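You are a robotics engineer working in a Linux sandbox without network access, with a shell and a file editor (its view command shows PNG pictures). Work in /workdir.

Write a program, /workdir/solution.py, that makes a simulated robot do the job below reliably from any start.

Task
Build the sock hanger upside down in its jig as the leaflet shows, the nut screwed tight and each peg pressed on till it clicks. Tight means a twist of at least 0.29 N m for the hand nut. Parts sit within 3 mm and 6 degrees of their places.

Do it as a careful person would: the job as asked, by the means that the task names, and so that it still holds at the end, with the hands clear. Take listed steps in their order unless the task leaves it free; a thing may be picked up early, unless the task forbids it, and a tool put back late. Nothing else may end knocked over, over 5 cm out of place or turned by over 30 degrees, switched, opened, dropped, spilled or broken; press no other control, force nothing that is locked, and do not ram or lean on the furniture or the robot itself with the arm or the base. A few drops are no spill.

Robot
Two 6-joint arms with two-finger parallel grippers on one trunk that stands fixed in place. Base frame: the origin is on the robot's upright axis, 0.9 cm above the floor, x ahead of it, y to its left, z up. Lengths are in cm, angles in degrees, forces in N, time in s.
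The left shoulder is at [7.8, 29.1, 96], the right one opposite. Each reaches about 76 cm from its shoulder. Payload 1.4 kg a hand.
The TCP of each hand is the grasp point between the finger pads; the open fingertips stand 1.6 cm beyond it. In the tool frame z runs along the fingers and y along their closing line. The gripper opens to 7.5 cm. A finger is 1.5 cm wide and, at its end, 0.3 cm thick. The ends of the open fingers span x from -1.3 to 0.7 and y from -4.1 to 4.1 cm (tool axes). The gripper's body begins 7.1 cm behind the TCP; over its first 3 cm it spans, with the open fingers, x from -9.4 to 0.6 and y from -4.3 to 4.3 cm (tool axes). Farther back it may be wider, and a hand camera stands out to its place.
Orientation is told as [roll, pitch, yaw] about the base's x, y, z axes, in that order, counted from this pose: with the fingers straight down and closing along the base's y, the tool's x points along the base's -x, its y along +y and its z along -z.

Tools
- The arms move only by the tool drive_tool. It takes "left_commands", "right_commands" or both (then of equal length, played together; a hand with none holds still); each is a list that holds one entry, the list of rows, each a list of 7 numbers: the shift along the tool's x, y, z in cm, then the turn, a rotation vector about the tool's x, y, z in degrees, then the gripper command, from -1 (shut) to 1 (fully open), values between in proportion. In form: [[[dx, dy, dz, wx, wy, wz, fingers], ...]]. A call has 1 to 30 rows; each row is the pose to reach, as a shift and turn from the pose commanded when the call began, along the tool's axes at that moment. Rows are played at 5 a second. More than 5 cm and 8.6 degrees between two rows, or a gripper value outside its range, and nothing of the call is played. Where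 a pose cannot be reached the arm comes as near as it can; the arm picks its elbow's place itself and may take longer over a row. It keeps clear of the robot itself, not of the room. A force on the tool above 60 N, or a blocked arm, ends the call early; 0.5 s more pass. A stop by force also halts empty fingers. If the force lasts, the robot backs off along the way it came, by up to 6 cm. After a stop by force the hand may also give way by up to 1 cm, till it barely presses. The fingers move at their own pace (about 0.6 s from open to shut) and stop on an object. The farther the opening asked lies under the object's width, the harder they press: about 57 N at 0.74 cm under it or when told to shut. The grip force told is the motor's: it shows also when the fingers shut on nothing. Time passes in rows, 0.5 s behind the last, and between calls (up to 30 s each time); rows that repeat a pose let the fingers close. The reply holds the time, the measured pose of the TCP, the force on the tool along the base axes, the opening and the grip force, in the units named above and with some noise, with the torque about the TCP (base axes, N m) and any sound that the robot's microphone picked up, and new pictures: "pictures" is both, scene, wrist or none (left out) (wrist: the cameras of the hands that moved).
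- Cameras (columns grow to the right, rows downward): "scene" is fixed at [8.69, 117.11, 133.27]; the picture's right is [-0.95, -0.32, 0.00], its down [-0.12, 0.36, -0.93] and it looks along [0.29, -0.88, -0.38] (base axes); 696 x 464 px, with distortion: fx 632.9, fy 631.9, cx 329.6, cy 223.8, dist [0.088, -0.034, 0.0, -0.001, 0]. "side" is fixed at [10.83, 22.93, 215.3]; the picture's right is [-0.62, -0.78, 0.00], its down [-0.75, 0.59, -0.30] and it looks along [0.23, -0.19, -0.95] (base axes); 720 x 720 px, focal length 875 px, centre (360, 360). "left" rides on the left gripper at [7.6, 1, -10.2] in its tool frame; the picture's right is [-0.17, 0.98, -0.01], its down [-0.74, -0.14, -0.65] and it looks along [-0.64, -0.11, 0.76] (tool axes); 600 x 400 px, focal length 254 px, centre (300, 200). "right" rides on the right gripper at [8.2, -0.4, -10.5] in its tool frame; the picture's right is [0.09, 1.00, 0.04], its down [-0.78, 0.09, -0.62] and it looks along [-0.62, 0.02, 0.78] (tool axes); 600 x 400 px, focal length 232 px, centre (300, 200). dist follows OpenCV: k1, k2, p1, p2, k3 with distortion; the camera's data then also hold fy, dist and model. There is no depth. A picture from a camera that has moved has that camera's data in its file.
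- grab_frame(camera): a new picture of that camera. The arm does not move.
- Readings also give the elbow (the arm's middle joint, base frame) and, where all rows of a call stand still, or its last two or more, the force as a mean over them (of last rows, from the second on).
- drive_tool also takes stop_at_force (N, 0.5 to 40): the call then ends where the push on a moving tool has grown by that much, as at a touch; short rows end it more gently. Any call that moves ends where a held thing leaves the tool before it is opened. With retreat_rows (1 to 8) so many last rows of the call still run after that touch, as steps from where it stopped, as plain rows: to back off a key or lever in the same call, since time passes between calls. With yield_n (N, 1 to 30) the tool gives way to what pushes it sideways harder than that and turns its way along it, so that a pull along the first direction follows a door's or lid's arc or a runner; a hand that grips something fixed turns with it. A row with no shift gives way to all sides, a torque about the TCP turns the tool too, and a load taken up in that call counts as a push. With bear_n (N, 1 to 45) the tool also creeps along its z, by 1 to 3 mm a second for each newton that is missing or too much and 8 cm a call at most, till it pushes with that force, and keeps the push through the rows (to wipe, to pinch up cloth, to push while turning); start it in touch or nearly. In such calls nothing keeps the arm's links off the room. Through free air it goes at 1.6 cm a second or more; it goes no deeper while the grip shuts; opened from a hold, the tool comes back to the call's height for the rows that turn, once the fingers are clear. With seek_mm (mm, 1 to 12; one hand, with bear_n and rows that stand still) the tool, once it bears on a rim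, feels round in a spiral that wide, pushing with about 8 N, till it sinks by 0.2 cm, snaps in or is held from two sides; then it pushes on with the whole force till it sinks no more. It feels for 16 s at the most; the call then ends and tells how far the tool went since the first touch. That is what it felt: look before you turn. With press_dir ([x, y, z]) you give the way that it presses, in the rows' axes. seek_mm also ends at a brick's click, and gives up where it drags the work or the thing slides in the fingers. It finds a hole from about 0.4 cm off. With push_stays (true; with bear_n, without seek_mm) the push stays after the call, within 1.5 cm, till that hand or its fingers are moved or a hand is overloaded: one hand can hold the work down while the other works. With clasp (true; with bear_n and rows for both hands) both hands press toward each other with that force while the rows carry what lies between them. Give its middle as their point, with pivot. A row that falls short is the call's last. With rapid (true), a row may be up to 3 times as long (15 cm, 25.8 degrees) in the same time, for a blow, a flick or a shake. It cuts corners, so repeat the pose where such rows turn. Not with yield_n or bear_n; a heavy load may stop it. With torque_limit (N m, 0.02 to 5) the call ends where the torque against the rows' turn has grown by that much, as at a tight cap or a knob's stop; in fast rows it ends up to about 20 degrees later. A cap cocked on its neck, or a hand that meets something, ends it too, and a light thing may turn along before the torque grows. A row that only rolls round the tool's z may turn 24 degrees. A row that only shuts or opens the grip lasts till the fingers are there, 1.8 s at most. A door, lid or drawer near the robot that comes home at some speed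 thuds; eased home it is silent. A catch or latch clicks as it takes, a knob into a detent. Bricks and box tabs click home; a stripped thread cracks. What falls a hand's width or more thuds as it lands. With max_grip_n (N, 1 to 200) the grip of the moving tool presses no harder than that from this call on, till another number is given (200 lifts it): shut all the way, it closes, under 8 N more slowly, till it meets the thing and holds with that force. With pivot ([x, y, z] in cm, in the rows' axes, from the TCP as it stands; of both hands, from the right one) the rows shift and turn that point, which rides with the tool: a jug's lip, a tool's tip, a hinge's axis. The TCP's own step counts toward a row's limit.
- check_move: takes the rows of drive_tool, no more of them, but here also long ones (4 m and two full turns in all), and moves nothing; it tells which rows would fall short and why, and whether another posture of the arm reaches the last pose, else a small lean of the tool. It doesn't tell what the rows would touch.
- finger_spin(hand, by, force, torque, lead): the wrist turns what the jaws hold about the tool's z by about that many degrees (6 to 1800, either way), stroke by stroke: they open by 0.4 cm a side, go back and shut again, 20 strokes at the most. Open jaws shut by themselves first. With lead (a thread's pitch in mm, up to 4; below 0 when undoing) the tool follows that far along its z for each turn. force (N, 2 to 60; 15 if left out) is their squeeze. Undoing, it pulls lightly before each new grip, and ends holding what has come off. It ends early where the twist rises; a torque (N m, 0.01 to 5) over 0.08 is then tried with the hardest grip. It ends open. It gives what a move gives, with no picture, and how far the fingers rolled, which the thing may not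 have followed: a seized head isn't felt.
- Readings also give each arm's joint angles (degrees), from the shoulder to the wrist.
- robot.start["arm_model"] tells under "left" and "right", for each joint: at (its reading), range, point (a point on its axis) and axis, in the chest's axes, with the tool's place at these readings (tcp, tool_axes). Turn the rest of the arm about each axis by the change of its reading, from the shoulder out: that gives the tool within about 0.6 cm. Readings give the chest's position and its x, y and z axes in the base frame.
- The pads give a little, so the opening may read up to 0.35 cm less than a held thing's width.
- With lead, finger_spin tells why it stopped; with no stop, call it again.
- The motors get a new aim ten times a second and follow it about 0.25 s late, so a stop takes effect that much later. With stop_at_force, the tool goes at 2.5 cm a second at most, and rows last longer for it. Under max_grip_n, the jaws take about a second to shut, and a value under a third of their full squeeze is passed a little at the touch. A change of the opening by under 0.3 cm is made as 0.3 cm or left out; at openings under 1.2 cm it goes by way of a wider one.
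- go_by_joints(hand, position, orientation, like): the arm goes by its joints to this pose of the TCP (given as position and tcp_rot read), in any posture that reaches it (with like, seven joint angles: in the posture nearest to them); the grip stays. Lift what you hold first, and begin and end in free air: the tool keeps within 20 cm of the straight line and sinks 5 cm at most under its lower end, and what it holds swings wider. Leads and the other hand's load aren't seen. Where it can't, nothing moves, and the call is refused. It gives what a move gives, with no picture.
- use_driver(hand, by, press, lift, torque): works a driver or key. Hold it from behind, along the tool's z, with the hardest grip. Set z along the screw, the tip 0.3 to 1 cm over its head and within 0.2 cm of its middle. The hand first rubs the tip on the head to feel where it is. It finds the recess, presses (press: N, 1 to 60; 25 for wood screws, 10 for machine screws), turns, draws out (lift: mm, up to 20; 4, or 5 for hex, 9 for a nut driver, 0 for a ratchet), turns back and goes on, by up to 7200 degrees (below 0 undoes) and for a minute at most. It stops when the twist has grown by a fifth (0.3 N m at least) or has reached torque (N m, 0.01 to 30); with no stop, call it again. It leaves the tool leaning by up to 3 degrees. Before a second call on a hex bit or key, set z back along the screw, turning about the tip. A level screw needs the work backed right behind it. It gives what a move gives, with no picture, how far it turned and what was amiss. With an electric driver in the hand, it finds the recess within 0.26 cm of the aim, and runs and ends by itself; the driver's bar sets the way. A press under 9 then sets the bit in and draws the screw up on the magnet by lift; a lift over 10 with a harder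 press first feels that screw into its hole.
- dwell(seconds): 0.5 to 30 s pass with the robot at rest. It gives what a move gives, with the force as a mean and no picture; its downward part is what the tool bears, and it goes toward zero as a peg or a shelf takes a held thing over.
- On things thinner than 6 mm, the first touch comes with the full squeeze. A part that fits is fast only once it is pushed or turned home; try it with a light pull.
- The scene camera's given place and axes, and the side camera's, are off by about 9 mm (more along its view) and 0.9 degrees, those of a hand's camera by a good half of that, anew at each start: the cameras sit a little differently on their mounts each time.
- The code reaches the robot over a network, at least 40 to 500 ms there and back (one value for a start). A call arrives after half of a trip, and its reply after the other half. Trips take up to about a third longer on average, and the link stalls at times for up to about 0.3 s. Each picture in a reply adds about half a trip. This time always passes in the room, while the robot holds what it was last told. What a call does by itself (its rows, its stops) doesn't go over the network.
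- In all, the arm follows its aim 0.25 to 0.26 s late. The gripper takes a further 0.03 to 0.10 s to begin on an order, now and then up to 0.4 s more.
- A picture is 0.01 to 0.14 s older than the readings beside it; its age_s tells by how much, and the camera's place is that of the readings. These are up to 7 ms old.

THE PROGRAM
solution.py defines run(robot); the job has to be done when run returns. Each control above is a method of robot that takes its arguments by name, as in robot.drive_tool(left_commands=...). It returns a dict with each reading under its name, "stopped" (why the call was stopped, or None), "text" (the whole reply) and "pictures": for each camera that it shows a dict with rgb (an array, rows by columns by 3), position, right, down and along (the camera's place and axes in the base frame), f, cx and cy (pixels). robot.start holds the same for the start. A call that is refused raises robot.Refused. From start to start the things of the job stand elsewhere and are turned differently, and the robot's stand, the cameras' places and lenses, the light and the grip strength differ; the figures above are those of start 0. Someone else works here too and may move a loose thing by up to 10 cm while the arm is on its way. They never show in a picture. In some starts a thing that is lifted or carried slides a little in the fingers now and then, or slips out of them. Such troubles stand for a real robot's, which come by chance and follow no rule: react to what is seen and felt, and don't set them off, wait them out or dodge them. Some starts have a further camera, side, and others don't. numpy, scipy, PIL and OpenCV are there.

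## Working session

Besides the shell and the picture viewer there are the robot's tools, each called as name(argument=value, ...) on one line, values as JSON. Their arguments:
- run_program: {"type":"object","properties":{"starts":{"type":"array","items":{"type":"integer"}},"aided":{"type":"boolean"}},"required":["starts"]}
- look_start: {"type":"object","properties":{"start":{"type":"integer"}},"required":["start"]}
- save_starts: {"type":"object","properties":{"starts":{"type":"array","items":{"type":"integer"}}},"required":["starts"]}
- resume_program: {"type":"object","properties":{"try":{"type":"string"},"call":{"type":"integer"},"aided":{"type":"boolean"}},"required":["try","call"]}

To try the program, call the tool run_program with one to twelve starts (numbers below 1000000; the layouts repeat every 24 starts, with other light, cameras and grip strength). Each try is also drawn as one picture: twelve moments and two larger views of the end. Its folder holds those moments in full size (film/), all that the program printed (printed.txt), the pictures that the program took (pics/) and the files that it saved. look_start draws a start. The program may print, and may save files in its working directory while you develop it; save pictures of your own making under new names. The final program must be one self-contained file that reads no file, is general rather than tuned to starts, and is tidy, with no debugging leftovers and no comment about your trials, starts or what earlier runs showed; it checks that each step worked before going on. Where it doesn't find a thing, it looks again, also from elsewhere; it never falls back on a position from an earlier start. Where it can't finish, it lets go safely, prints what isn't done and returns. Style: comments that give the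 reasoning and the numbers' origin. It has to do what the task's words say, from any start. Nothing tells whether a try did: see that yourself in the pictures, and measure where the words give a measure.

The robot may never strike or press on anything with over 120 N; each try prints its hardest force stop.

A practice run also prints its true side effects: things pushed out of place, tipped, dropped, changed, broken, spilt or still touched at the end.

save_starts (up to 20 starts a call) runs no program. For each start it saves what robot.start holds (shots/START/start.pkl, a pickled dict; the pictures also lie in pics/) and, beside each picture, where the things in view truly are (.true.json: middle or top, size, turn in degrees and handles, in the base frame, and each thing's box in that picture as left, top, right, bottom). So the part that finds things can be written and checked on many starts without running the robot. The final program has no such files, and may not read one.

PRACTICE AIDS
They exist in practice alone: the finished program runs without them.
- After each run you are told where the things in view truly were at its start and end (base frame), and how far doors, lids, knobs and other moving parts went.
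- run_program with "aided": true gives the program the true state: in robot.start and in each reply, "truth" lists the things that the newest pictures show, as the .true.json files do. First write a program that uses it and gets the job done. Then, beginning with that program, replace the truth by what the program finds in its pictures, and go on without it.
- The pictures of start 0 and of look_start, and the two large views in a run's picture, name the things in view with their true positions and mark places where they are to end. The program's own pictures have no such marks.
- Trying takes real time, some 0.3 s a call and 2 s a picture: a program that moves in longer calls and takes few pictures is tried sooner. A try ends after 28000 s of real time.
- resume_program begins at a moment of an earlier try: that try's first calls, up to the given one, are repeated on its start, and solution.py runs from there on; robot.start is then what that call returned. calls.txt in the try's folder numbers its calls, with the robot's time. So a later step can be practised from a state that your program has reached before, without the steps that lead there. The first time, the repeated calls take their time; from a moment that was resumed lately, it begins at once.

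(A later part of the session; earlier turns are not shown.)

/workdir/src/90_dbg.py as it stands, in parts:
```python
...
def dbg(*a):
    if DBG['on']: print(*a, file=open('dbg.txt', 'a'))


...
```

```bash
cd /workdir && cat > dev/story.sh <<'E'
#!/bin/bash
# story.sh RUN START : short story of a run
grep -v "^   \|^fixture" /workdir/runs/*$1_start$2/dbg.txt | sed 's/ foot.*//; s/TRUE-est/T/; s/  */ /g; s/\[ /[/g' | cut -c1-${3:-150}
E
chmod +x dev/story.sh; dev/story.sh 17 3 | sed 's/T \[[^]]*\]//'; echo; dev/story.sh 17 5| sed 's/T \[[^]]*\]//'; grep CHECK runs/017_start3/dbg.txt | cut -c1-1200
```

```text
SURVEY 0.967 [('yellow', 2, 0.3), ('blue', 2, 0.3), ('red', 2, 0.3), ('teal', 1.1, 0.06), ('orange', 2.0, 0.0), ('teal', 1.1, 0.05), ('teal', 1.1, 0.0
SAVED survey clock 81.8
CHECK {'stopped': None, 'text': "left hand would fall short: row 1 (row 1: the arm would meet the robot's body; short by 9.9 cm and 39.0 degrees; no c
PICK arm teal left (-2.4, 0.22, 0, 44) [27.03 2.95 74.44] cost 2.0 seat
 at grasp err [0.08 -0.08 0.05]  tilt 0/0 yaw -84.0/-84
 lifted gap 1.39  tilt 0/0 yaw -84.0/-84
 hover [0.19 0.13 1.89]  tilt 1/0 yaw -42.0/-42
 land [-0.02 -0.07 1.11] want [0. 0. 1.01]  tilt 1/1 yaw -43.0/-43
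 land [0.01 -0.06 1.13] want [-0.1 0.11 1.11]  tilt 1/1 yaw -43.0/-43
 land [-0.18 0.19 1.06] want [-0.11 0.12 1.12]  tilt 2/1 yaw -43.0/-43
 land [-0.19 0.21 1.09] want [-0.1 0.11 1.11]  tilt 2/2 yaw -43.0/-43
 land [-0.09 0.11 1.25] want [-0.09 0.1 1.1 ]  tilt 1/1 yaw -43.0/-43
 land [-0.12 0.16 1.15] want [-0.1 0.11 1.11]  tilt 1/1 yaw -43.0/-43
 hover [-0.06 0.26 1.46]  tilt 1/1 yaw -42.0/-42
 land [-0.18 0.17 1.38] want [-0.16 0.17 1.12]  tilt 1/1 yaw -42.0/-42
 land [-0.19 0.17 1.15] want [-0.17 0.15 1.13]  tilt 1/1 yaw -42.0/-42
 land [-0.15 0.12 1.17] want [-0.06 0.07 1.14]  tilt 1/1 yaw -42.0/-42
 land [-0.11 0.15 1.12] want [-0.05 0.08 1.15]  tilt 1/1 yaw -42.0/-42
 land [-0.1 0.11 1.19] want [-0.04 0.07 1.14]  tilt 0/1 yaw -42.0/-42
 land [-0.16 0.19 1.71] want [-0.18 0.26 1.15]  tilt 0/1 yaw -42.0/-42
 hover [-0.13 0.25 1.54]  tilt 0/1 yaw -42.0/-42
 land [-0.2 0.27 1.43] want [-0.18 0.26 1.15]  tilt 1/1 yaw -42.0/-42
 hover [-0.06 0.24 1.81]  tilt 0/0 yaw -42.0/-42
 land [-0.19 0.3 1.23] want [-0.18 0.26 1.15]  tilt 1/1 yaw -42.0/-42
 land [-0.35 0.19 1.12] want [-0.28 0.18 1.15]  tilt 1/1 yaw -42.0/-42
 land [-0.38 0.27 1.12] want [-0.28 0.18 1.15]  tilt 1/2 yaw -42.0/-42
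 land [-0.32 0.33 1.12] want [-0.24 0.2 1.14]  tilt 1/1 yaw -43.0/-43
 land [-0.27 0.27 1.14] want [-0.22 0.18 1.13]  tilt 1/1 yaw -43.0/-42
 land [-0.18 0.28 1.13] want [-0.16 0.27 1.14]  tilt 1/1 yaw -43.0/-43
 hover [-0.13 0.27 1.66]  tilt 1/1 yaw -42.0/-42
 land [-0.3 0.05 1.4 ] want [-0.25 0.13 1.13]  tilt 1/1 yaw -42.0/-42
 land [-0.27 0.15 1.1 ] want [-0.26 0.14 1.14]  tilt 1/1 yaw -42.0/-42
 land [-0.02 0.09 1.03] want [0.02 0.11 1.13]  tilt 1/0 yaw -41.0/-41
 sink [0.01 0.06 0.68]  tilt 0/0 yaw -41.0/-41
 seat [0.02 0.06 0.68]  tilt 1/0 yaw -41.0/-41
 seat [0.01 0.07 0.68]  tilt 1/0 yaw -41.0/-41
 seat [0.01 0.07 0.7 ]  tilt 1/0 yaw -41.0/-41
 CONFIRM True [0.01 -0.01 0.03]  tilt 0/0 yaw -41.0/-41
SAVED teal1 clock 361.7
PICK arm teal right (-2.4, 0.22, 0, 34) [40.86 18.18 74.44] cost 2.1 seat
 at grasp err [0.08 -0. 0.08]  tilt 0/0 yaw 93.0/93
 lifted gap 1.39  tilt 0/1 yaw 94.0/94
 hover [-0.01 -0.22 1.5 ]  tilt 0/1 yaw 48.0/48
 land [-0.04 0.1 1.17] want [0. 0. 1.01]  tilt 1/1 yaw 49.0/49
 land [-0.16 -0.16 0.91] want [-0.1 -0.14 1.17]  tilt 1/2 yaw 48.0/49
 sink [-0.06 -0.11 0.29]  tilt 1/1 yaw 49.0/49
 CONFIRM True [0.01 0.04 0.08]  tilt 0/0 yaw 49.0/49
SAVED teal2 clock 421.3
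PICK arm teal right (-2.4, 0.22, 180, 34) [31.66 18.22 74.49] cost 1.8 seat
 at grasp err [-0.1 -0.01 -0.02]  tilt 0/1 yaw -89.0/-89
 lifted gap 1.39  tilt 1/1 yaw -89.0/-88
 hover [-0.06 -0.18 1.33]  tilt 1/1 yaw -132.0/-132
 land [-0.16 -0.05 0.39] want [0. 0. 1.01]  tilt 2/2 yaw -132.0/-132
 sink [-0.03 0.06 0.11]  tilt 1/1 yaw -131.0/-131
 CONFIRM True [-0.02 0.05 0.04]  tilt 0/0 yaw -131.0/-131
SAVED teal3 clock 451.4
PICK arm teal right (-2.4, 0.22, 180, 24) [38.44 3.5 74.46] cost 1.9 seat
 at grasp err [0.05 0.09 -0.06]  tilt 0/2 yaw 167.0/167
 lifted gap 1.39  tilt 1/2 yaw 166.0/166
 hover [-0.02 0.03 1.37]  tilt 1/0 yaw 138.0/138
 land [-0.12 0.01 0.42] want [0. 0. 1.01]  tilt 2/1 yaw 138.0/138
 sink [-0.09 0.02 0.1 ]  tilt 1/1 yaw 138.0/139
 CONFIRM True [-0.05 0. 0.04]  tilt 0/0 yaw 138.0/139
SAVED teal4 clock 492.2
PICK disc orange left (0, 0.2, 0, 44) [61.81 7.02 74.44] cost 3.0 seat
 at grasp err [0.09 0.01 0.05]  tilt 0/1 yaw 38.0/1
 lifted gap 5.27  tilt 1/1 yaw 38.0/1
 hover [-0.09 0.08 2.46]  tilt 1/1 yaw -35.0/-71
 land [-0.08 0.15 1.43] want [0. 0. 1.96]  tilt 1/1 yaw -35.0/-71
 sink [-0.1 0.2 0.5]  tilt 2/1 yaw -35.0/-71
 seat [-0.03 0.08 0.2 ]  tilt 1/0 yaw -35.0/-71
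 CONFIRM True [0.01 -0.03 0.08]  tilt 0/0 yaw -34.0/-71
SAVED orange1 clock 539.7
PICK nut dark right (0, 0.3, 0, 44) [66.48 -32.44 74.36] cost 2.6 seat
 at grasp err [0.12 -0.03 0.2 ]  tilt 0/0 yaw 64.0/-1
 lifted gap 2.48  tilt 0/1 yaw 65.0/-1
 hover [-0.12 0.25 1.55]  tilt 1/0 yaw 40.0/-26
 land [-0.11 0.07 0.76] want [0. 0. 1.19]  tilt 1/1 yaw 41.0/-25
 sink [-0.09 0.04 0.74]  tilt 0/1 yaw 41.0/-25
SAVED nut clock 578.8
 CONFIRM True [-0.01 -0.01 0.74]  tilt 0/0 yaw 41.0/-25
SAVED dark1 clock 583.3
PICK peg yellow right (2.85, -0.47, 0, -12) [35.84 -26.52 75.29] cost 2.4 seat
 at grasp err [0.01 -0.03 -0.09]  tilt 93/93 yaw -108.0/-108
 lifted gap 1.28  tilt 92/91 yaw -109.0/71
 hover [-0.15 -0.04 1.34]  tilt 0/1 yaw -56.0/125
 land [-0.04 0.1 0.89] want [0. 0. 0.88]  tilt 1/1 yaw -55.0/125
 land [0.02 0.05 0.85] want [0.01 0.01 0.89]  tilt 1/1 yaw -55.0/125
 land [0.03 -0.03 0.84] want [-0.04 -0.03 0.87]  tilt 2/1 yaw -55.0/125
 land [0.01 -0.05 0.85] want [-0.09 -0.08 0.85]  tilt 2/1 yaw -55.0/126
 land [-0.1 -0.1 0.88] want [-0.11 -0.08 0.85]  tilt 1/1 yaw -55.0/126
 land [-0.01 -0.07 0.83] want [-0.08 -0.05 0.85]  tilt 2/1 yaw -55.0/126
 hover [-0.02 0.07 1.4 ]  tilt 0/1 yaw -56.0/125
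 land [0.01 -0.06 0.86] want [-0.09 -0.06 0.85]  tilt 1/1 yaw -56.0/125
 land [-0.01 0.01 0.85] want [-0.11 -0.05 0.85]  tilt 1/1 yaw -56.0/125
 land [0.16 0.07 0.95] want [0.12 0.1 0.85]  tilt 1/2 yaw -56.0/125
 land [0.27 0.1 0.99] want [0.12 0.1 0.85]  tilt 2/2 yaw -56.0/125
 land [-0.04 -0.05 0.81] want [-0.1 -0.05 0.86]  tilt 2/2 yaw -57.0/124
 land [-0.05 -0.07 0.81] want [-0.11 -0.05 0.85]  tilt 2/2 yaw -57.0/124
 hover [-0.1 -0.02 1.3 ]  tilt 1/1 yaw -56.0/125
 land [0.26 0.2 1. ] want [0.12 0.1 0.85]  tilt 2/2 yaw -56.0/125
 land [-0.05 0.02 0.83] want [-0.1 -0.05 0.85]  tilt 2/3 yaw -55.0/125
 land [-0.05 -0.04 0.82] want [-0.11 -0.05 0.85]  tilt 2/2 yaw -55.0/126
 land [-0.07 -0.06 0.84] want [-0.11 -0.05 0.85]  tilt 2/2 yaw -55.0/126
 land [-0.14 -0.12 0.93] want [-0.24 -0.18 0.85]  tilt 2/2 yaw -55.0/125
 land [0.24 0.2 0.99] want [0.17 0.12 0.85]  tilt 3/3 yaw -55.0/126
 hover [-0.14 -0.3 1.12]  tilt 1/1 yaw -56.0/125
 land [0.29 0.25 1. ] want [0.17 0.15 0.85]  tilt 1/1 yaw -56.0/125
 land [-0.02 -0.26 1. ] want [-0.16 -0.05 0.85]  tilt 1/1 yaw -57.0/124
 land [-0.04 0.03 0.83] want [-0.15 -0.05 0.86]  tilt 1/1 yaw -56.0/125
 land [-0.04 -0.07 0.84] want [-0.16 -0.05 0.85]  tilt 1/1 yaw -56.0/125
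 land [-0.11 -0.03 0.86] want [-0.16 -0.05 0.85]  tilt 1/1 yaw -56.0/125
 land [0.38 0.15 0.99] want [0.22 0.15 0.85]  tilt 2/2 yaw -55.0/125
 hover [-0.06 -0.11 1.45]  tilt 0/1 yaw -56.0/125
 land [0.25 0.36 1. ] want [0.2 0.18 0.86]  tilt 1/1 yaw -55.0/126
 land [0.33 0.16 1. ] want [0.23 0.18 0.86]  tilt 1/1 yaw -55.0/125
 land [0.33 0.2 1. ] want [0.23 0.18 0.86]  tilt 1/1 yaw -55.0/125
 land [0.34 0.24 1. ] want [0.23 0.18 0.86]  tilt 1/1 yaw -55.0/126
 land [0.37 0.28 1. ] want [0.24 0.22 0.87]  tilt 1/1 yaw -55.0/126
 land [-0.11 -0.06 0.85] want [-0.17 -0.07 0.88]  tilt 1/1 yaw -56.0/125
SETBACK the peg did not find its pin
 laid True  tilt 93/93 yaw 60.0/-120
PICK peg yellow right (2.85, -0.47, 0, -12) [37.74 6.88 75.27] cost 1.5 seat
 at grasp err [0.02 -0.05 -0.02]  tilt 93/93 yaw 60.0/-120
 lifted gap 1.28  tilt 93/91 yaw 60.0/-120
 hover [-0.15 0. 1.27]  tilt 1/1 yaw -54.0/127
 land [0.04 0.02 0.83] want [0. 0. 0.88]  tilt 0/1 yaw -53.0/127
 land [0.02 -0.07 0.9 ] want [-0.08 -0.07 0.83]  tilt 0/1 yaw -54.0/127
 land [0.07 -0.03 0.88] want [-0.01 -0.01 0.87]  tilt 0/1 yaw -54.0/127
 land [-0.01 0.04 0.87] want [-0.03 -0. 0.88]  tilt 1/1 yaw -54.0/127
 land [0.01 -0.06 0.91] want [-0.11 -0.06 0.87]  tilt 0/1 yaw -54.0/127
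 land [-0.02 -0.06 0.92] want [-0.13 -0.1 0.88]  tilt 0/1 yaw -54.0/127
 hover [0.11 -0.16 1.27]  tilt 0/0 yaw -54.0/127
 land [-0.05 -0.09 0.94] want [-0.17 -0.12 0.89]  tilt 2/2 yaw -54.0/126
 land [0.26 0.15 1.02] want [0.2 0.17 0.9 ]  tilt 1/2 yaw -54.0/127
 land [0.34 0.18 1.02] want [0.2 0.17 0.91]  tilt 1/2 yaw -54.0/127
 land [-0.02 -0. 0.87] want [-0.05 0.03 0.91]  tilt 1/2 yaw -54.0/127
 land [0.19 0.13 0.95] want [0.2 0.17 0.91]  tilt 3/3 yaw -53.0/128
 land [0.3 0.18 1.02] want [0.2 0.2 0.91]  tilt 3/4 yaw -53.0/128
 hover [0.15 0.01 1.73]  tilt 0/1 yaw -53.0/127
 land [0.24 0.32 1.02] want [0.2 0.2 0.91]  tilt 1/2 yaw -53.0/128
 land [0.02 -0.04 0.86] want [-0.09 0. 0.91]  tilt 2/3 yaw -53.0/128
 land [-0.06 0.05 0.88] want [-0.1 0. 0.91]  tilt 2/3 yaw -52.0/128
 land [0.31 0.17 1.01] want [0.23 0.2 0.91]  tilt 4/4 yaw -52.0/128
 hover [0.1 -0.19 1.58]  tilt 1/1 yaw -54.0/127
 land [0.23 0.31 1.02] want [0.23 0.2 0.91]  tilt 1/2 yaw -53.0/128
 land [0.37 0.12 1.02] want [0.23 0.2 0.91]  tilt 1/2 yaw -54.0/127
 land [0.34 0.25 1.01] want [0.23 0.2 0.91]  tilt 2/2 yaw -54.0/127
 land [-0.05 -0.05 0.88] want [-0.11 -0.02 0.92]  tilt 1/2 yaw -54.0/127
 land [-0.1 -0.07 0.94] want [-0.17 -0.12 0.91]  tilt 1/2 yaw -54.0/127
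 land [-0.11 -0.15 1.01] want [-0.21 -0.17 0.92]  tilt 1/1 yaw -54.0/127
 hover [0.08 -0.13 1.46]  tilt 0/1 yaw -54.0/127
 land [0.31 0.45 1.01] want [0.28 0.24 0.93]  tilt 2/2 yaw -53.0/128
 land [0.39 0.34 1.01] want [0.29 0.26 0.94]  tilt 2/2 yaw -53.0/128
 land [-0.04 -0.02 0.86] want [-0.08 0.03 0.94]  tilt 1/2 yaw -54.0/127
 land [-0.07 0.01 0.87] want [-0.08 0.03 0.94]  tilt 1/2 yaw -54.0/127
 land [-0.1 -0.07 0.91] want [-0.2 -0.13 0.93]  tilt 1/1 yaw -54.0/127
 land [-0.1 -0.08 0.93] want [-0.21 -0.14 0.92]  tilt 1/1 yaw -54.0/127
SETBACK the peg did not find its pin
 laid True  tilt 93/92 yaw 59.0/-121
PICK peg yellow right (2.85, -0.47, 0, -12) [37.67 6.61 75.27] cost 1.2 seat
 at grasp err [0.01 -0.01 0.05]  tilt 93/92 yaw 59.0/-121
 lifted gap 1.28  tilt 93/91 yaw 59.0/-120
 hover [-0.07 0.04 1.17]  tilt 1/1 yaw -53.0/127
 land [0.03 0.02 0.79] want [0. 0. 0.88]  tilt 1/1 yaw -53.0/128
 sink [0.07 0.01 0.6 ]  tilt 1/1 yaw -53.0/128
 press 6 [0.06 0.01 0.59]  tilt 1/1 yaw -53.0/128
 press 9 [0.03 -0.01 0.53]  tilt 1/1 yaw -53.0/128
 press 12 [-0.02 -0.03 0.44]  tilt 1/1 yaw -53.0/128
 press 15 [-0.28 -0.05 -0.03]  tilt 0/0 yaw -53.0/128
 press 18 [-0.5 -0.07 -0.3 ]  tilt 0/1 yaw -53.0/128
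 press 22 [-0.65 -0.09 -0.59]  tilt 0/2 yaw -53.0/128
SETBACK the right arm stopped: stopped in row 1 (right hand): the arm was blocked; the commanded pose is now the measured one
 laid True  tilt 89/91 yaw 60.0/-119
PICK peg yellow right (2.85, -0.47, 0, -12) [37.96 7.02 75.27] cost 1.1 seat
 at grasp err [0.03 0.03 0.01]  tilt 89/89 yaw 60.0/-120
 lifted gap 1.28  tilt 89/88 yaw 60.0/-120
 hover [-0.24 -0.04 0.87]  tilt 1/1 yaw -54.0/126
 land [-0.18 -0.03 0.31] want [0. 0. 0.88]  tilt 1/1 yaw -54.0/126
 sink [-0.03 0.03 0.15]  tilt 0/1 yaw -54.0/126
 press 6 [-0.07 0.04 0.08]  tilt 0/1 yaw -54.0/127
 press 9 [-0.16 0.03 -0.09]  tilt 0/1 yaw -54.0/127
 press 12 [-0.27 0.01 -0.28]  tilt 0/1 yaw -54.0/127
 press 15 [-0.35 -0.03 -0.41]  tilt 0/1 yaw -54.0/127
 press 18 [-0.57 -0.1 -0.68]  tilt 0/2 yaw -54.0/126
 press 22 [-0.76 -0.12 -1.04]  tilt 0/2 yaw -54.0/126
SETBACK the right arm stopped: stopped in row 1 (right hand): the arm was blocked; the commanded pose is now the measured one
 laid True  tilt 89/91 yaw 60.0/-119

SURVEY 1.036 [('teal', 2, 0.13), ('yellow', 2, 0.3), ('yellow', 2, 0.27), ('yellow', 1.4, 0.22), ('red', 2, 0.3), ('dark', 1.3, 0.0), ('yellow', 1.3, 
SAVED survey clock 68.2
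CHECK {'stopped': None, 'text': "left hand would fall short: row 1 (row 1: the arm would meet the robot's body; short by 9.5 cm and 37.0 degrees; no c
PICK arm teal left (-2.4, 0.22, 0, 34) [32.37 27.89 73.88] cost 2.0 seat
 at grasp err [-0.09 -0.04 0.03]  tilt 0/0 yaw -90.0/-89
 lifted gap 1.51  tilt 1/1 yaw -90.0/-89
 hover [0.13 0.33 2.18]  tilt 1/0 yaw -46.0/-45
 land [-0.1 0.17 0.29] want [0. 0. 1.09]  tilt 1/1 yaw -46.0/-46
 sink [0.01 0.08 0.11]  tilt 1/1 yaw -46.0/-46
 CONFIRM True [0.07 0.03 0.09]  tilt 0/0 yaw -46.0/-46
SAVED teal1 clock 114.0
PICK arm teal left (-2.4, 0.22, 0, 12) [21.85 17.25 73.87] cost 2.7 seat
 at grasp err [-0.05 -0.03 0.02]  tilt 0/0 yaw -89.0/-89
 lifted gap 1.53  tilt 0/0 yaw -89.0/-89
 hover [0.22 -0.02 2.2 ]  tilt 1/1 yaw 44.0/45
 land [0.2 -0.28 1.26] want [0. 0. 1.09]  tilt 1/1 yaw 44.0/44
 land [-0.02 -0.09 0.99] want [-0.07 -0.07 1.26]  tilt 2/2 yaw 45.0/45
 sink [0.01 -0.02 0.23]  tilt 2/2 yaw 45.0/45
 CONFIRM True [0.06 0.03 0.09]  tilt 0/0 yaw 45.0/45
SAVED teal2 clock 156.3
PICK arm teal left (-2.4, 0.22, 0, 34) [39.36 17.39 73.82] cost 2.1 seat
 at grasp err [0.06 0.05 -0.03]  tilt 0/0 yaw -62.0/-62
 lifted gap 1.51  tilt 0/0 yaw -62.0/-62
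 hover [0.35 0.41 1.86]  tilt 1/0 yaw -136.0/-136
 hover [0.39 0.23 1.46]  tilt 0/0 yaw -136.0/-135
 hover [0.25 0.13 1.21]  tilt 0/0 yaw -136.0/-135
 land [0.21 0.05 1.31] want [0. 0. 1.09]  tilt 0/0 yaw -134.0/-134
 land [0.36 0.1 1.62] want [0.19 0.18 1.31]  tilt 1/1 yaw -132.0/-132
 hover [0.02 0.29 1.89]  tilt 0/0 yaw -136.0/-136
 land [0.28 0.31 1.2 ] want [0.19 0.18 1.31]  tilt 1/1 yaw -135.0/-135
 sink [0.28 0.29 1.18]  tilt 1/1 yaw -135.0/-135
 land [0.19 0.06 1.3 ] want [0.14 0.13 1.24]  tilt 1/1 yaw -138.0/-137
 land [0.26 0.24 1.46] want [0.19 0.19 1.3 ]  tilt 1/1 yaw -136.0/-136
 land [0.27 0.26 1.29] want [0.21 0.19 1.3 ]  tilt 1/1 yaw -134.0/-134
 land [0.24 0.15 1.21] want [0.18 0.2 1.3 ]  tilt 0/1 yaw -135.0/-134
 sink [0.23 0.13 1.17]  tilt 0/1 yaw -135.0/-134
 land [0.31 0.11 1.65] want [0.18 0.2 1.3 ]  tilt 1/1 yaw -132.0/-132
 hover [0.33 0.15 2.08]  tilt 1/0 yaw -136.0/-136
 land [0.26 0.11 1.63] want [0.18 0.2 1.3 ]  tilt 0/0 yaw -136.0/-136
 hover [0.22 0.17 1.69]  tilt 1/0 yaw -136.0/-136
 land [0.2 0.19 1.52] want [0.18 0.2 1.3 ]  tilt 1/1 yaw -137.0/-137
 hover [0.31 0.12 2.01]  tilt 1/1 yaw -136.0/-136
 land [0.27 0.13 1.52] want [0.18 0.2 1.3 ]  tilt 0/0 yaw -136.0/-136
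SETBACK the arm did not find its pin
 laid True  tilt 0/0 yaw -30.0/-30
PICK arm teal left (-2.4, 0.22, 0, 34) [39.98 20.03 73.85] cost 1.8 seat
 at grasp err [-0.06 -0. 0.13]  tilt 0/0 yaw -30.0/-30
 lifted gap 1.51  tilt 1/1 yaw -30.0/-30
 hover [0.05 -0.04 1.18]  tilt 0/0 yaw -136.0/-135
 land [0.07 -0.03 1.23] want [0. 0. 1.09]  tilt 1/1 yaw -135.0/-135
 land [0.24 0.07 1.3 ] want [0.12 0.11 1.23]  tilt 1/1 yaw -135.0/-135
 land [0.31 0.04 1.32] want [0.15 0.13 1.27]  tilt 1/1 yaw -134.0/-134
 land [0.19 0.15 1.2 ] want [0.18 0.16 1.3 ]  tilt 2/1 yaw -133.0/-133
 sink [0.11 0.12 0.78]  tilt 2/1 yaw -133.0/-133
 seat [0.11 0.11 0.77]  tilt 2/1 yaw -133.0/-133
 seat [0.1 0.1 0.78]  tilt 2/1 yaw -132.0/-132
 seat [0.1 0.1 0.79]  tilt 1/1 yaw -132.0/-131
 CONFIRM True [0.02 -0.07 0.08]  tilt 0/1 yaw -138.0/-137
SAVED teal3 clock 348.6
PICK arm teal right (-2.4, 0.22, 0, 0) [32.86 8.67 73.85] cost 2.4 seat
 at grasp err [-0.01 -0.06 0.12]  tilt 0/0 yaw 7.0/8
 lifted gap 1.51  tilt 0/1 yaw 7.0/7
 hover [0.12 -0.05 1.33]  tilt 1/1 yaw 135.0/135
 land [-0.02 -0. 0.85] want [0. 0. 1.09]  tilt 1/1 yaw 135.0/136
 sink [0.05 -0.05 0.18]  tilt 1/1 yaw 135.0/136
 CONFIRM True [-0.01 -0.01 0.01]  tilt 0/0 yaw 136.0/136
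SAVED teal4 clock 389.8
PICK disc orange right (0, 0.2, 0, 24) [56.36 -14.4 73.8 ] cost 6.0 seat
 at grasp err [0.09 0. 0.22]  tilt 0/1 yaw -15.0/-0
 lifted gap 5.71  tilt 0/1 yaw -15.0/-0
 hover [0.03 0.1 2.75]  tilt 1/0 yaw 16.0/31
 land [-0.06 -0.03 1.34] want [0. 0. 2.11]  tilt 1/1 yaw 17.0/32
 sink [-0.02 -0.05 0.24]  tilt 1/1 yaw 18.0/32
 CONFIRM True [-0.02 0.02 0.03]  tilt 0/0 yaw 18.0/32
SAVED orange1 clock 428.9
PICK nut dark right (0, 0.3, 0, 34) [26.71 -0.09 74.96] cost 7.7 seat
SETBACK the nut is not where it was
PICK nut dark right (0, 0.3, 0, 44) [26.69 -0.24 74.78] cost 1.9 seat
SETBACK the nut is not where it was
PICK nut dark right (0, 0.3, 0, 44) [26.74 -0.21 74.8 ] cost 1.3 seat
 at grasp err [0.03 0. -0.09]  tilt 0/0 yaw 60.0/0
SETBACK the nut sits oddly in the fingers
 laid True  tilt 0/0 yaw 61.0/1
PICK nut dark right (0, 0.3, 0, 24) [28.12 16.61 73.82] cost 1.2 seat
 at grasp err [-0. 0.09 0.17]  tilt 0/0 yaw 61.0/1
 lifted gap 2.72  tilt 1/1 yaw 61.0/1
 hover [-0.02 0.03 1.78]  tilt 1/0 yaw 32.0/-28
 land [0.07 0.05 0.73] want [0. 0. 1.28]  tilt 0/1 yaw 32.0/-27
 sink [0.12 0.09 0.68]  tilt 0/1 yaw 32.0/-28
SAVED nut clock 570.6
 CONFIRM True [0.01 0. 0.77]  tilt 0/0 yaw 32.0/-28
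SAVED dark1 clock 574.4
PICK peg yellow right (2.85, -0.47, 0, -12) [32.87 -47.65 74.77] cost 1.0 seat
 at grasp err [0.02 -0.01 -0.02]  tilt 93/94 yaw -101.0/67
 lifted gap 1.11  tilt 92/93 yaw -110.0/64
 hover [0.05 -0.06 1.46]  tilt 2/1 yaw -136.0/46
 land [0.17 0.07 0.95] want [0. 0. 0.95]  tilt 1/1 yaw -136.0/47
 land [0.13 0.09 0.96] want [0. 0. 0.95]  tilt 2/1 yaw -136.0/47
 land [0.19 0.07 0.99] want [0.01 0.01 0.95]  tilt 2/1 yaw -136.0/47
 land [0.19 0.12 0.96] want [0.01 0.01 0.96]  tilt 2/1 yaw -136.0/47
 land [0.19 0.11 0.98] want [0.01 0.01 0.96]  tilt 2/1 yaw -136.0/47
 land [0.19 0.09 1.01] want [0.01 0.01 0.96]  tilt 2/1 yaw -136.0/47
 hover [-0.13 0.06 1.2 ]  tilt 2/1 yaw -136.0/47
 land [0.2 0.11 1. ] want [0.02 0.02 0.97]  tilt 2/0 yaw -136.0/47
 land [0.19 0.11 1. ] want [0.03 0.03 0.98]  tilt 2/1 yaw -136.0/47
 land [0.2 0.17 1. ] want [0.04 0.04 0.98]  tilt 2/1 yaw -136.0/48
 land [0.18 0.13 1.04] want [0.04 0.05 0.99]  tilt 3/1 yaw -136.0/47
 land [0.19 0.14 1.04] want [0.02 0.03 1. ]  tilt 3/1 yaw -136.0/47
 land [0.16 0.13 1.06] want [0.03 0.03 1. ]  tilt 3/1 yaw -136.0/47
 hover [-0.02 0.18 1.24]  tilt 2/1 yaw -136.0/47
 land [0.17 0.06 1.12] want [0. 0.01 1. ]  tilt 2/0 yaw -137.0/47
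 land [0.17 0.15 1.05] want [0.01 0.04 1. ]  tilt 2/1 yaw -137.0/47
 land [0.14 0.13 1.06] want [0.01 0.02 1. ]  tilt 2/1 yaw -137.0/47
 land [0.17 0.13 1.07] want [-0.02 0.02 1. ]  tilt 2/1 yaw -137.0/47
 land [0.16 0.15 1.04] want [-0.01 0.02 1.01]  tilt 2/1 yaw -137.0/47
 land [0.22 0.11 1.08] want [-0.01 -0. 1.01]  tilt 2/1 yaw -137.0/46
 hover [-0.01 -0.12 1.23]  tilt 2/1 yaw -137.0/47
 land [0.14 0.11 1.13] want [0. 0.01 1.02]  tilt 2/1 yaw -136.0/48
 land [0.13 0.11 1.12] want [-0.01 0.06 1.04]  tilt 1/0 yaw -136.0/48
 land [0.17 -0.1 1.18] want [-0.06 -0.04 1.04]  tilt 1/1 yaw -137.0/47
 land [0.04 -0.04 1.19] want [-0.06 -0.04 1.04]  tilt 1/1 yaw -137.0/47
 land [0.11 0. 1.18] want [-0.05 -0.04 1.04]  tilt 1/1 yaw -137.0/47
 land [0.11 -0.01 1.18] want [-0.05 -0.01 1.04]  tilt 1/1 yaw -137.0/47
 hover [0.1 0.14 1.74]  tilt 1/0 yaw -136.0/47
 land [0.12 -0.03 1.18] want [-0.05 -0.01 1.05]  tilt 2/0 yaw -137.0/47
 land [0.15 0.08 1.12] want [-0.05 -0. 1.05]  tilt 2/1 yaw -137.0/47
 land [0.14 0. 1.18] want [-0.04 0. 1.06]  tilt 2/1 yaw -137.0/47
 land [0.08 -0. 1.19] want [-0.04 0. 1.06]  tilt 2/1 yaw -137.0/47
 land [0.1 0.01 1.19] want [-0.04 0. 1.06]  tilt 2/1 yaw -137.0/47
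 land [0.07 0.03 1.19] want [-0.03 0.01 1.06]  tilt 2/1 yaw -137.0/47
SETBACK the peg did not find its pin
 laid True  tilt 93/93 yaw -60.0/95
PICK peg yellow left (2.85, -0.47, 0, -24) [35.05 18.28 74.7 ] cost 3.6 seat
 at grasp err [0.3 -0.14 0.24]  tilt 93/93 yaw -60.0/103
 lifted gap 1.11  tilt 93/92 yaw -66.0/108
 hover [0.29 0.44 1.14]  tilt 1/1 yaw 116.0/-64
 hover [0.1 0.4 1.06]  tilt 1/1 yaw 116.0/-64
 hover [0.04 0.26 1.14]  tilt 1/1 yaw 116.0/-64
 land [-0.04 -0.11 0.97] want [0. 0. 0.95]  tilt 1/0 yaw 115.0/-65
 land [-0.01 0.02 0.98] want [0. 0.02 0.97]  tilt 1/0 yaw 115.0/-65
 land [0.06 -0.06 0.98] want [0.05 -0.08 0.97]  tilt 1/1 yaw 116.0/-64
 land [-0.03 0.06 1.01] want [-0.05 0.12 0.98]  tilt 1/1 yaw 116.0/-64
 land [0. 0.24 1.08] want [-0.07 0.17 0.98]  tilt 2/1 yaw 117.0/-63
 land [0.03 -0.25 0.96] want [0.08 -0.18 0.98]  tilt 1/1 yaw 116.0/-64
 hover [-0.02 0.1 1.65]  tilt 1/1 yaw 116.0/-64
 land [-0.08 0.13 0.94] want [-0.09 0.16 0.98]  tilt 2/1 yaw 116.0/-64
 land [0.06 -0.15 0.96] want [0.08 -0.15 0.98]  tilt 1/1 yaw 116.0/-64
 land [-0.1 0.23 1.05] want [-0.12 0.24 0.97]  tilt 2/2 yaw 116.0/-63
 land [0.11 -0.3 1. ] want [0.15 -0.25 0.98]  tilt 1/1 yaw 116.0/-64
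 land [-0.12 0.28 1.05] want [-0.15 0.32 0.98]  tilt 2/2 yaw 116.0/-64
 land [0.16 -0.18 0.94] want [0.15 -0.17 0.98]  tilt 1/1 yaw 116.0/-64
 hover [0.08 0.05 1.25]  tilt 2/1 yaw 115.0/-64
 land [-0.01 -0.06 0.89] want [0.05 0.02 0.98]  tilt 1/1 yaw 115.0/-65
 sink [0.09 -0.24 0.92]  tilt 1/0 yaw 115.0/-65
 land [0.03 0.05 0.97] want [0.05 0.02 0.98]  tilt 2/1 yaw 115.0/-65
 land [-0.19 0.35 1.09] want [-0.17 0.37 0.97]  tilt 3/2 yaw 115.0/-65
 land [0.15 -0.39 1.02] want [0.17 -0.37 0.98]  tilt 1/0 yaw 115.0/-65
 land [-0.04 0.13 1.07] want [0. 0.15 0.98]  tilt 3/2 yaw 115.0/-65
 land [-0.08 -0.05 0.96] want [-0.05 -0.02 0.98]  tilt 2/1 yaw 115.0/-65
 hover [0.02 0.01 1.48]  tilt 1/1 yaw 115.0/-65
 land [-0.15 0.48 1.08] want [-0.18 0.45 0.98]  tilt 3/3 yaw 116.0/-64
 land [0.13 -0.07 0.88] want [0.1 -0.07 0.98]  tilt 2/1 yaw 116.0/-64
 sink [0.18 -0.18 0.93]  tilt 1/1 yaw 116.0/-64
 land [0.1 -0.05 0.99] want [0.1 -0.08 0.98]  tilt 2/2 yaw 116.0/-64
 land [-0.21 0.14 1.1 ] want [-0.17 0.15 0.98]  tilt 3/3 yaw 116.0/-64
 land [0.18 -0.33 0.96] want [0.22 -0.32 0.99]  tilt 2/2 yaw 116.0/-63
 land [-0.16 0.47 1.1 ] want [-0.22 0.39 0.98]  tilt 4/4 yaw 117.0/-62
 hover [0.31 0.21 1.51]  tilt 2/1 yaw 116.0/-64
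 land [-0.21 0.29 1.06] want [-0.22 0.39 0.98]  tilt 3/2 yaw 116.0/-64
 land [-0.25 0.44 1.08] want [-0.23 0.43 0.99]  tilt 3/3 yaw 116.0/-64
 land [0.25 -0.52 1.05] want [0.22 -0.44 0.99]  tilt 0/1 yaw 115.0/-65
 land [0.06 0.11 1.03] want [0.06 0.14 0.99]  tilt 2/2 yaw 115.0/-65
 land [0.03 -0.02 0.98] want [0. -0.05 1. ]  tilt 2/2 yaw 115.0/-65
 land [-0.11 0.32 1.06] want [-0.07 0.34 0.99]  tilt 3/2 yaw 115.0/-65
SETBACK the peg did not find its pin
 laid True  tilt 93/93 yaw -122.0/66
PICK peg yellow left (2.85, -0.47, 0, -24) [45.29 17.85 74.69] cost 2.7 seat
 at grasp err [0.04 -0.04 0.1 ]  tilt 93/93 yaw -122.0/58
 lifted gap 1.11  tilt 93/93 yaw -120.0/66
 hover [-0.28 0.18 1.14]  tilt 1/1 yaw 115.0/-65
 land [-0.03 0.01 0.87] want [0. 0. 0.95]  tilt 1/1 yaw 115.0/-65
 land [0.02 -0.01 0.94] want [0.04 -0.08 0.87]  tilt 1/1 yaw 115.0/-65
 land [-0.07 0.1 0.95] want [-0.05 0.13 0.91]  tilt 1/0 yaw 116.0/-65
 land [0.06 -0.11 0.94] want [0.05 -0.12 0.94]  tilt 0/0 yaw 116.0/-65
 land [-0.09 0.25 1.09] want [-0.1 0.2 0.94]  tilt 1/1 yaw 117.0/-64
 land [0.09 -0.2 0.97] want [0.1 -0.23 0.94]  tilt 0/1 yaw 116.0/-64
 hover [0.05 0.14 1.4 ]  tilt 1/0 yaw 116.0/-65
 land [-0.01 0.06 0.91] want [-0. 0.1 0.95]  tilt 1/0 yaw 115.0/-65
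 land [0. -0.21 1.04] want [0.12 -0.3 0.94]  tilt 0/0 yaw 115.0/-66
 land [0.08 -0.28 0.93] want [0.12 -0.3 0.95]  tilt 0/1 yaw 115.0/-66
 land [0.02 0.21 1.03] want [-0.03 0.18 0.94]  tilt 2/1 yaw 116.0/-65
 land [-0.28 0.39 1.05] want [-0.15 0.32 0.95]  tilt 3/2 yaw 116.0/-65
 land [-0.14 0.19 1.19] want [-0.13 0.18 0.95]  tilt 2/1 yaw 116.0/-64
 hover [-0.12 0.12 1.46]  tilt 2/1 yaw 116.0/-65
 land [-0.19 0.29 1.01] want [-0.15 0.33 0.96]  tilt 3/2 yaw 116.0/-65
 land [0.15 -0.22 0.91] want [0.17 -0.32 0.97]  tilt 1/0 yaw 115.0/-66
 land [-0.08 -0.04 0.93] want [-0.02 -0.1 0.96]  tilt 2/1 yaw 115.0/-66
 land [0.05 -0.31 0.93] want [0.18 -0.35 0.95]  tilt 1/0 yaw 115.0/-66
 land [0.16 -0.34 1.21] want [0.17 -0.35 0.95]  tilt 1/1 yaw 115.0/-66
 land [0.09 0.03 0.92] want [0.1 -0.02 0.95]  tilt 2/1 yaw 116.0/-65
 hover [0.16 -0.05 1.54]  tilt 1/1 yaw 116.0/-65
 land [-0.1 0.31 1.01] want [-0.12 0.37 0.95]  tilt 3/2 yaw 116.0/-65
 land [-0.02 -0.09 1.06] want [-0. -0.1 0.95]  tilt 2/1 yaw 115.0/-66
 land [-0.08 0.34 1.22] want [-0.15 0.4 0.96]  tilt 3/2 yaw 116.0/-66
 land [-0.19 0.45 1.01] want [-0.16 0.41 0.97]  tilt 4/3 yaw 115.0/-66
 land [0.06 -0.01 0.93] want [0.12 -0.06 0.99]  tilt 2/1 yaw 115.0/-66
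 land [0.21 -0.36 0.95] want [0.2 -0.45 0.97]  tilt 1/0 yaw 115.0/-66
 hover [-0.01 0.03 1.86]  tilt 1/0 yaw 116.0/-65
 land [0.13 -0.07 0.89] want [0.15 -0.1 0.96]  tilt 1/0 yaw 116.0/-65
 land [0.11 -0.4 0.9 ] want [0.15 -0.45 0.95]  tilt 1/1 yaw 115.0/-66
 land [0.01 0.12 1. ] want [0.03 0.12 0.95]  tilt 2/1 yaw 116.0/-65
 land [-0.19 0.08 0.99] want [-0.13 0.05 0.95]  tilt 2/1 yaw 115.0/-66
 land [-0.11 0.41 1.02] want [-0.1 0.38 0.96]  tilt 3/2 yaw 116.0/-65
 land [0.25 -0.46 0.94] want [0.25 -0.44 0.97]  tilt 0/1 yaw 115.0/-66
SETBACK the peg did not find its pin
 laid True  tilt 93/93 yaw -120.0/57
PICK peg yellow left (2.85, -0.47, 0, -24) [45.02 18.08 74.68] cost 2.8 seat
 at grasp err [0.22 -0.18 0.11]  tilt 93/94 yaw -120.0/56
 lifted gap 1.11  tilt 93/94 yaw -135.0/53
 hover [0.04 0.13 1.61]  tilt 1/0 yaw 160.0/-19
 land [0. 0.04 0.98] want [0. 0. 0.94]  tilt 1/0 yaw 160.0/-20
 land [-0.01 -0. 1.02] want [0.09 -0.03 0.98]  tilt 1/1 yaw 160.0/-20
 land [0.09 -0.09 1.01] want [0.12 -0.06 1. ]  tilt 1/1 yaw 160.0/-20
 land [-0.1 -0. 1.1] want [-0.13 0.04 1.01]  tilt 0/1 yaw 160.0/-20
 land [0.23 -0.1 0.97] want [0.19 -0.05 1.01]  tilt 1/1 yaw 160.0/-20
 land [0.11 0.03 1.04] want [0.13 -0.01 1.01]  tilt 1/1 yaw 160.0/-20
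 hover [-0.11 0.04 1.46]  tilt 1/1 yaw 160.0/-20
 land [-0.18 0.09 1.08] want [-0.18 0.07 1.01]  tilt 1/1 yaw 161.0/-20
 land [0.05 -0.03 1.06] want [0.15 -0.02 1.02]  tilt 1/1 yaw 161.0/-19
 land [0.19 -0.07 1.06] want [0.16 -0.03 1.03]  tilt 1/1 yaw 162.0/-19
 land [-0.26 -0.01 1.17] want [-0.25 0.09 1.04]  tilt 1/0 yaw 161.0/-19
 land [-0.3 0.07 1.17] want [-0.3 0.12 1.05]  tilt 1/0 yaw 161.0/-19
 land [0.36 -0.03 1.16] want [0.32 -0.1 1.06]  tilt 2/1 yaw 162.0/-19
 hover [0.07 0.03 1.37]  tilt 1/1 yaw 161.0/-20
 land [0.34 -0.17 1.16] want [0.34 -0.13 1.06]  tilt 2/1 yaw 161.0/-19
 land [-0.16 0.11 1.08] want [-0.08 0.09 1.06]  tilt 2/1 yaw 160.0/-20
 land [-0.38 0.15 1.12] want [-0.36 0.15 1.07]  tilt 2/2 yaw 160.0/-21
 land [0.42 -0.16 1.16] want [0.42 -0.14 1.08]  tilt 2/1 yaw 161.0/-19
 land [0.15 -0.02 1.18] want [0.23 -0.01 1.08]  tilt 2/1 yaw 160.0/-20
 land [-0.04 -0.1 1.1 ] want [-0.04 -0.08 1.08]  tilt 2/1 yaw 159.0/-21
 hover [-0.05 -0.02 1.88]  tilt 2/1 yaw 160.0/-20
 land [-0.3 0.15 1.08] want [-0.25 0.15 1.09]  tilt 3/2 yaw 161.0/-20
 land [-0.44 0.11 1.15] want [-0.46 0.15 1.08]  tilt 3/2 yaw 160.0/-20
 land [-0.2 0.17 1.07] want [-0.09 0.11 1.09]  tilt 2/1 yaw 161.0/-20
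 land [-0.1 0.13 1.12] want [-0.05 0.1 1.08]  tilt 2/1 yaw 161.0/-19
 land [-0.51 0.2 1.18] want [-0.44 0.2 1.09]  tilt 3/2 yaw 160.0/-20
 land [0.17 -0.14 1.19] want [0.11 -0.13 1.1 ]  tilt 2/1 yaw 161.0/-19
 hover [-0.15 0.35 1.14]  tilt 3/2 yaw 160.0/-20
 land [0.25 -0.05 1.2 ] want [0.25 -0.01 1.1 ]  tilt 4/3 yaw 162.0/-19
 land [-0.16 -0.08 1.17] want [-0.13 -0.03 1.1 ]  tilt 5/3 yaw 161.0/-19
 land [0.47 0.04 1.21] want [0.44 -0.1 1.11]  tilt 5/4 yaw 162.0/-18
SETBACK the peg did not find its pin
 laid True  tilt 93/93 yaw -120.0/64
CHECK {'stopped': None, 'text': "left hand would fall short: row 1 (row 1: the arm would meet the robot's body; short by 9.9 cm and 39.0 degrees; no clear posture reaches the last pose from here; it does with the tool turned by [0.0, 15.0, -3.0] degrees about the base axes)", 'left hand would fall short': "row 1 (row 1: the arm would meet the robot's body; short by 9.9 cm and 39.0 degrees; no clear posture reaches the last pose from here; it does with the tool turned by [0.0, 15.0, -3.0] degrees about the base axes)", 'pictures': {}}
```

```bash
cd /workdir && grep -ci "click\|sound\|thud" runs/017_start*/dbg.txt; grep -i "click'\|sound\|thud\|heard" runs/017_start*/dbg.txt | cut -c1-330 | head; n=$(grep -n "press 6" runs/017_start3/dbg.txt | head -1 | cut -d: -f1); tail -n +$((n-22)) runs/017_start3/dbg.txt | grep -v "^      \|line\|pulse" | sed 's/  */ /g' | cut -c1-190 | head -24;  n=$(grep -n "press 6" runs/017_start3/dbg.txt | tail -1 | cut -d: -f1); echo; tail -n +$((n-22)) runs/017_start3/dbg.txt | grep -v "^      \|line\|pulse" | sed 's/  */ /g' | cut -c1-190 | head -22
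```

```text
runs/017_start3/dbg.txt:15
runs/017_start5/dbg.txt:0
runs/017_start3/dbg.txt:   . t1164.0 r click<mount<fill [ 50.15 -17.94  85.19] lag [ 0.   4.6  3.1 17.5 -1.5  0.1] F [0.1, 0.2, 13.2] gap 1.28  ['heard: snap']
runs/017_start3/dbg.txt:   . t1177.5 r travel<lay_down [43.76  8.55 96.03] lag [ 0.2  2.  -2.5  3.  -1.9 -1.8] F [-9.0, -12.0, -5.2] gap 1.28  ['heard: thud, thud', 'stops so far: 1']
 land [0.03 0.02 0.79] want [0. 0. 0.88] TRUE-est [ 0.11 -0.08 0.24] tilt 1/1 yaw -53.0/128 foot [83.9, 89.1]
 . t1158.4 r sink<thread<mount [ 50.45 -17.79 85.97] lag [-0. 2.2 0.1 2.4 -0.4 0. ] F [-4.7, -0.8, 7.2] gap 1.28 
 sink [0.07 0.01 0.6 ] TRUE-est [0.18 0.02 0.23] tilt 1/1 yaw -53.0/128 foot [83.7, 88.9]
 . t1159.8 r click<mount<fill [ 50.45 -17.84 85.92] lag [ 0. 1.9 1.4 7.2 -0.6 0.1] F [0.6, 0.1, 4.5] gap 1.28 
 press 6 [0.06 0.01 0.59] TRUE-est [0.08 0.02 0.24] tilt 1/1 yaw -53.0/128 foot [83.7, 88.9]
 . t1161.2 r click<mount<fill [ 50.36 -17.85 85.76] lag [-0. 2.9 1.9 10.7 -0.9 0.1] F [0.7, 0.1, 6.8] gap 1.28 
 press 9 [ 0.03 -0.01 0.53] TRUE-est [0.1 0.03 0.21] tilt 1/1 yaw -53.0/128 foot [83.6, 88.9]
 . t1162.6 r click<mount<fill [ 50.34 -17.9 85.62] lag [ 0.1 3.7 2.6 14.4 -1.2 0.2] F [0.9, 0.3, 9.7] gap 1.28 
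 press 12 [-0.02 -0.03 0.44] TRUE-est [ 0.13 -0.04 0.32] tilt 1/1 yaw -53.0/128 foot [83.5, 88.8]
 . t1164.0 r click<mount<fill [ 50.15 -17.94 85.19] lag [ 0. 4.6 3.1 17.5 -1.5 0.1] F [0.1, 0.2, 13.2] gap 1.28 ['heard: snap']
 press 15 [-0.28 -0.05 -0.03] TRUE-est [0.21 0.01 0.28] tilt 0/0 yaw -53.0/128 foot [83.1, 88.4]
 . t1165.3 r click<mount<fill [ 50.03 -17.95 85.08] lag [-0. 5.6 3.6 21.7 -2. 0.1] F [0.3, 1.1, 15.6] gap 1.28 
 press 18 [-0.5 -0.07 -0.3 ] TRUE-est [0.4 0.03 0.55] tilt 0/1 yaw -53.0/128 foot [83.1, 88.3]
 . t1166.8 r click<mount<fill [ 49.91 -17.96 84.79] lag [-0. 6.8 4.6 26.4 -2.6 0.2] F [2.4, 1.6, 17.3] gap 1.28 
 press 22 [-0.65 -0.09 -0.59] TRUE-est [0.53 0.05 0.85] tilt 0/2 yaw -53.0/128 foot [83.1, 88.3]
 . t1168.6 r click<mount<fill [ 49.97 -18.14 85.53] lag [ 0. 9.6 4.9 32.1 -2.6 0.4] F [-5.9, -1.0, 8.2] gap 1.28 stopped in row 1 (right hand): the arm was blocked; the commanded pose is now
SETBACK the right arm stopped: stopped in row 1 (right hand): the arm was blocked; the commanded pose is now the measured one
 . t1169.8 r resync<recover<fill<run [ 50.05 -18.16 85.66] lag [ 0.1 -0. 0.1 0.4 0. 0. ] F [-0.5, 0.7, -0.3] gap 1.28 ['stops so far: 1']
 . t1171.8 r move<recover [ 49.75 -18.16 87.84] lag [-0.1 -2. -1.2 0.6 0.1 0. ] F [0.3, -0.2, -7.2] gap 1.28 ['stops so far: 1']
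 . t1177.5 r travel<lay_down [43.76 8.55 96.03] lag [ 0.2 2. -2.5 3. -1.9 -1.8] F [-9.0, -12.0, -5.2] gap 1.28 ['heard: thud, thud', 'stops so far: 1']
 . t1181.3 r travel<lay_down [35.28 8.47 79.66] lag [-0.3 1.7 0.4 -1.2 -0.6 -0.7] F [-0.9, 0.0, 3.2] gap 1.28 ['stops so far: 1']
 . t1183.0 r move<lay_down [35.67 8.21 76.29] lag [-0.4 1.7 0.7 -1.7 -1.4 -1. ] F [-1.7, -0.6, 2.8] gap 1.28 ['stops so far: 1']
 . t1184.1 r relax<let_go<lay_down [35.71 8.32 76.35] lag [-0.1 0.1 -0. -0.1 -0.1 -0. ] F [0.5, 0.5, 0.0] gap 1.28 ['stops so far: 1']
 . t1185.5 r grip<let_go<lay_down [35.71 8.33 76.35] lag [-0.1 0.1 -0. -0.2 -0.1 -0. ] F [-0.3, 0.2, -0.5] gap 2.57 ['stops so far: 1']

 land [-0.18 -0.03 0.31] want [0. 0. 0.88] TRUE-est [ 0.02 -0.09 0.04] tilt 1/1 yaw -54.0/126 foot [83.2, 88.4]
 . t1216.1 r sink<thread<mount [ 50.27 -17.98 85.59] lag [-0.1 1.7 0.2 2.9 -0.3 0. ] F [-3.6, -0.6, 8.1] gap 1.28 ['stops so far: 1']
 sink [-0.03 0.03 0.15] TRUE-est [-0. -0.15 0.21] tilt 0/1 yaw -54.0/126 foot [83.2, 88.4]
 . t1217.5 r click<mount<fill [ 50.23 -17.96 85.53] lag [ 0. 1.8 1.3 7.4 -0.8 0.1] F [-0.8, -1.0, 7.2] gap 1.28 ['stops so far: 1']
 press 6 [-0.07 0.04 0.08] TRUE-est [ 0.03 -0.16 0.28] tilt 0/1 yaw -54.0/127 foot [83.2, 88.4]
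 . t1219.0 r click<mount<fill [ 50.16 -17.96 85.37] lag [-0.1 2.7 1.9 11. -1. 0.1] F [-0.8, 0.4, 10.2] gap 1.28 ['stops so far: 1']
 press 9 [-0.16 0.03 -0.09] TRUE-est [ 0.1 -0.16 0.35] tilt 0/1 yaw -54.0/127 foot [83.1, 88.3]
 . t1220.4 r click<mount<fill [ 50.09 -17.98 85.19] lag [-0. 3.8 2.6 14.3 -1.4 0.1] F [-1.0, -0.3, 12.1] gap 1.28 ['stops so far: 1']
 press 12 [-0.27 0.01 -0.28] TRUE-est [ 0.19 -0.14 0.54] tilt 0/1 yaw -54.0/127 foot [83.1, 88.3]
 . t1221.8 r click<mount<fill [ 50.02 -18.01 85.07] lag [ 0.1 4.8 3.2 18.1 -1.9 0.2] F [-2.1, -0.4, 13.7] gap 1.28 ['stops so far: 1']
 press 15 [-0.35 -0.03 -0.41] TRUE-est [ 0.25 -0.1 0.67] tilt 0/1 yaw -54.0/127 foot [83.1, 88.3]
 . t1223.1 r click<mount<fill [ 49.83 -18.07 84.82] lag [-0. 5.6 3.6 22.1 -2. 0.1] F [-0.1, 0.1, 15.4] gap 1.28 ['stops so far: 1']
 press 18 [-0.57 -0.1 -0.68] TRUE-est [ 0.45 -0.04 0.93] tilt 0/2 yaw -54.0/126 foot [83.1, 88.3]
 . t1224.6 r click<mount<fill [ 49.68 -18.07 84.47] lag [ 0. 6.6 4.6 26.6 -2.9 0.2] F [-0.1, 0.9, 17.0] gap 1.28 ['stops so far: 1']
 press 22 [-0.76 -0.12 -1.04] TRUE-est [ 0.62 -0.02 1.3 ] tilt 0/2 yaw -54.0/126 foot [83.1, 88.3]
 . t1226.3 r click<mount<fill [ 49.53 -18.1 85.36] lag [ 0. 10. 4.6 31.8 -3.5 0.4] F [-4.8, -0.3, 6.8] gap 1.28 stopped in row 1 (right hand): the arm was blocked; the commanded pose is now 
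SETBACK the right arm stopped: stopped in row 1 (right hand): the arm was blocked; the commanded pose is now the measured one
 . t1227.7 r resync<recover<fill<run [ 49.75 -18.04 85.6 ] lag [-0. -0.3 0.4 0.7 -0.1 0. ] F [1.3, -0.4, -0.9] gap 1.28 ['stops so far: 2']
 . t1229.4 r move<recover [ 49.67 -18.03 88.63] lag [-0.1 -1.6 -1.1 1.3 0. -0. ] F [-1.1, 0.7, -6.1] gap 1.28 ['stops so far: 2']
 . t1235.3 r travel<lay_down [43.31 8.91 96.26] lag [ 0. 1.6 -1.5 2.4 -1.7 -1.7] F [-8.9, -10.8, -5.1] gap 1.28 ['stops so far: 2']
 . t1239.0 r travel<lay_down [35.32 8.56 79.95] lag [-0.2 1.6 0.4 -1.2 -0.6 -0.5] F [-0.6, 1.3, 3.9] gap 1.28 ['stops so far: 2']
 . t1240.8 r move<lay_down [35.65 8.24 76.39] lag [-0.3 1.5 0.5 -1.6 -1.4 -0.8] F [-0.9, 0.8, 2.1] gap 1.28 ['stops so far: 2']
```

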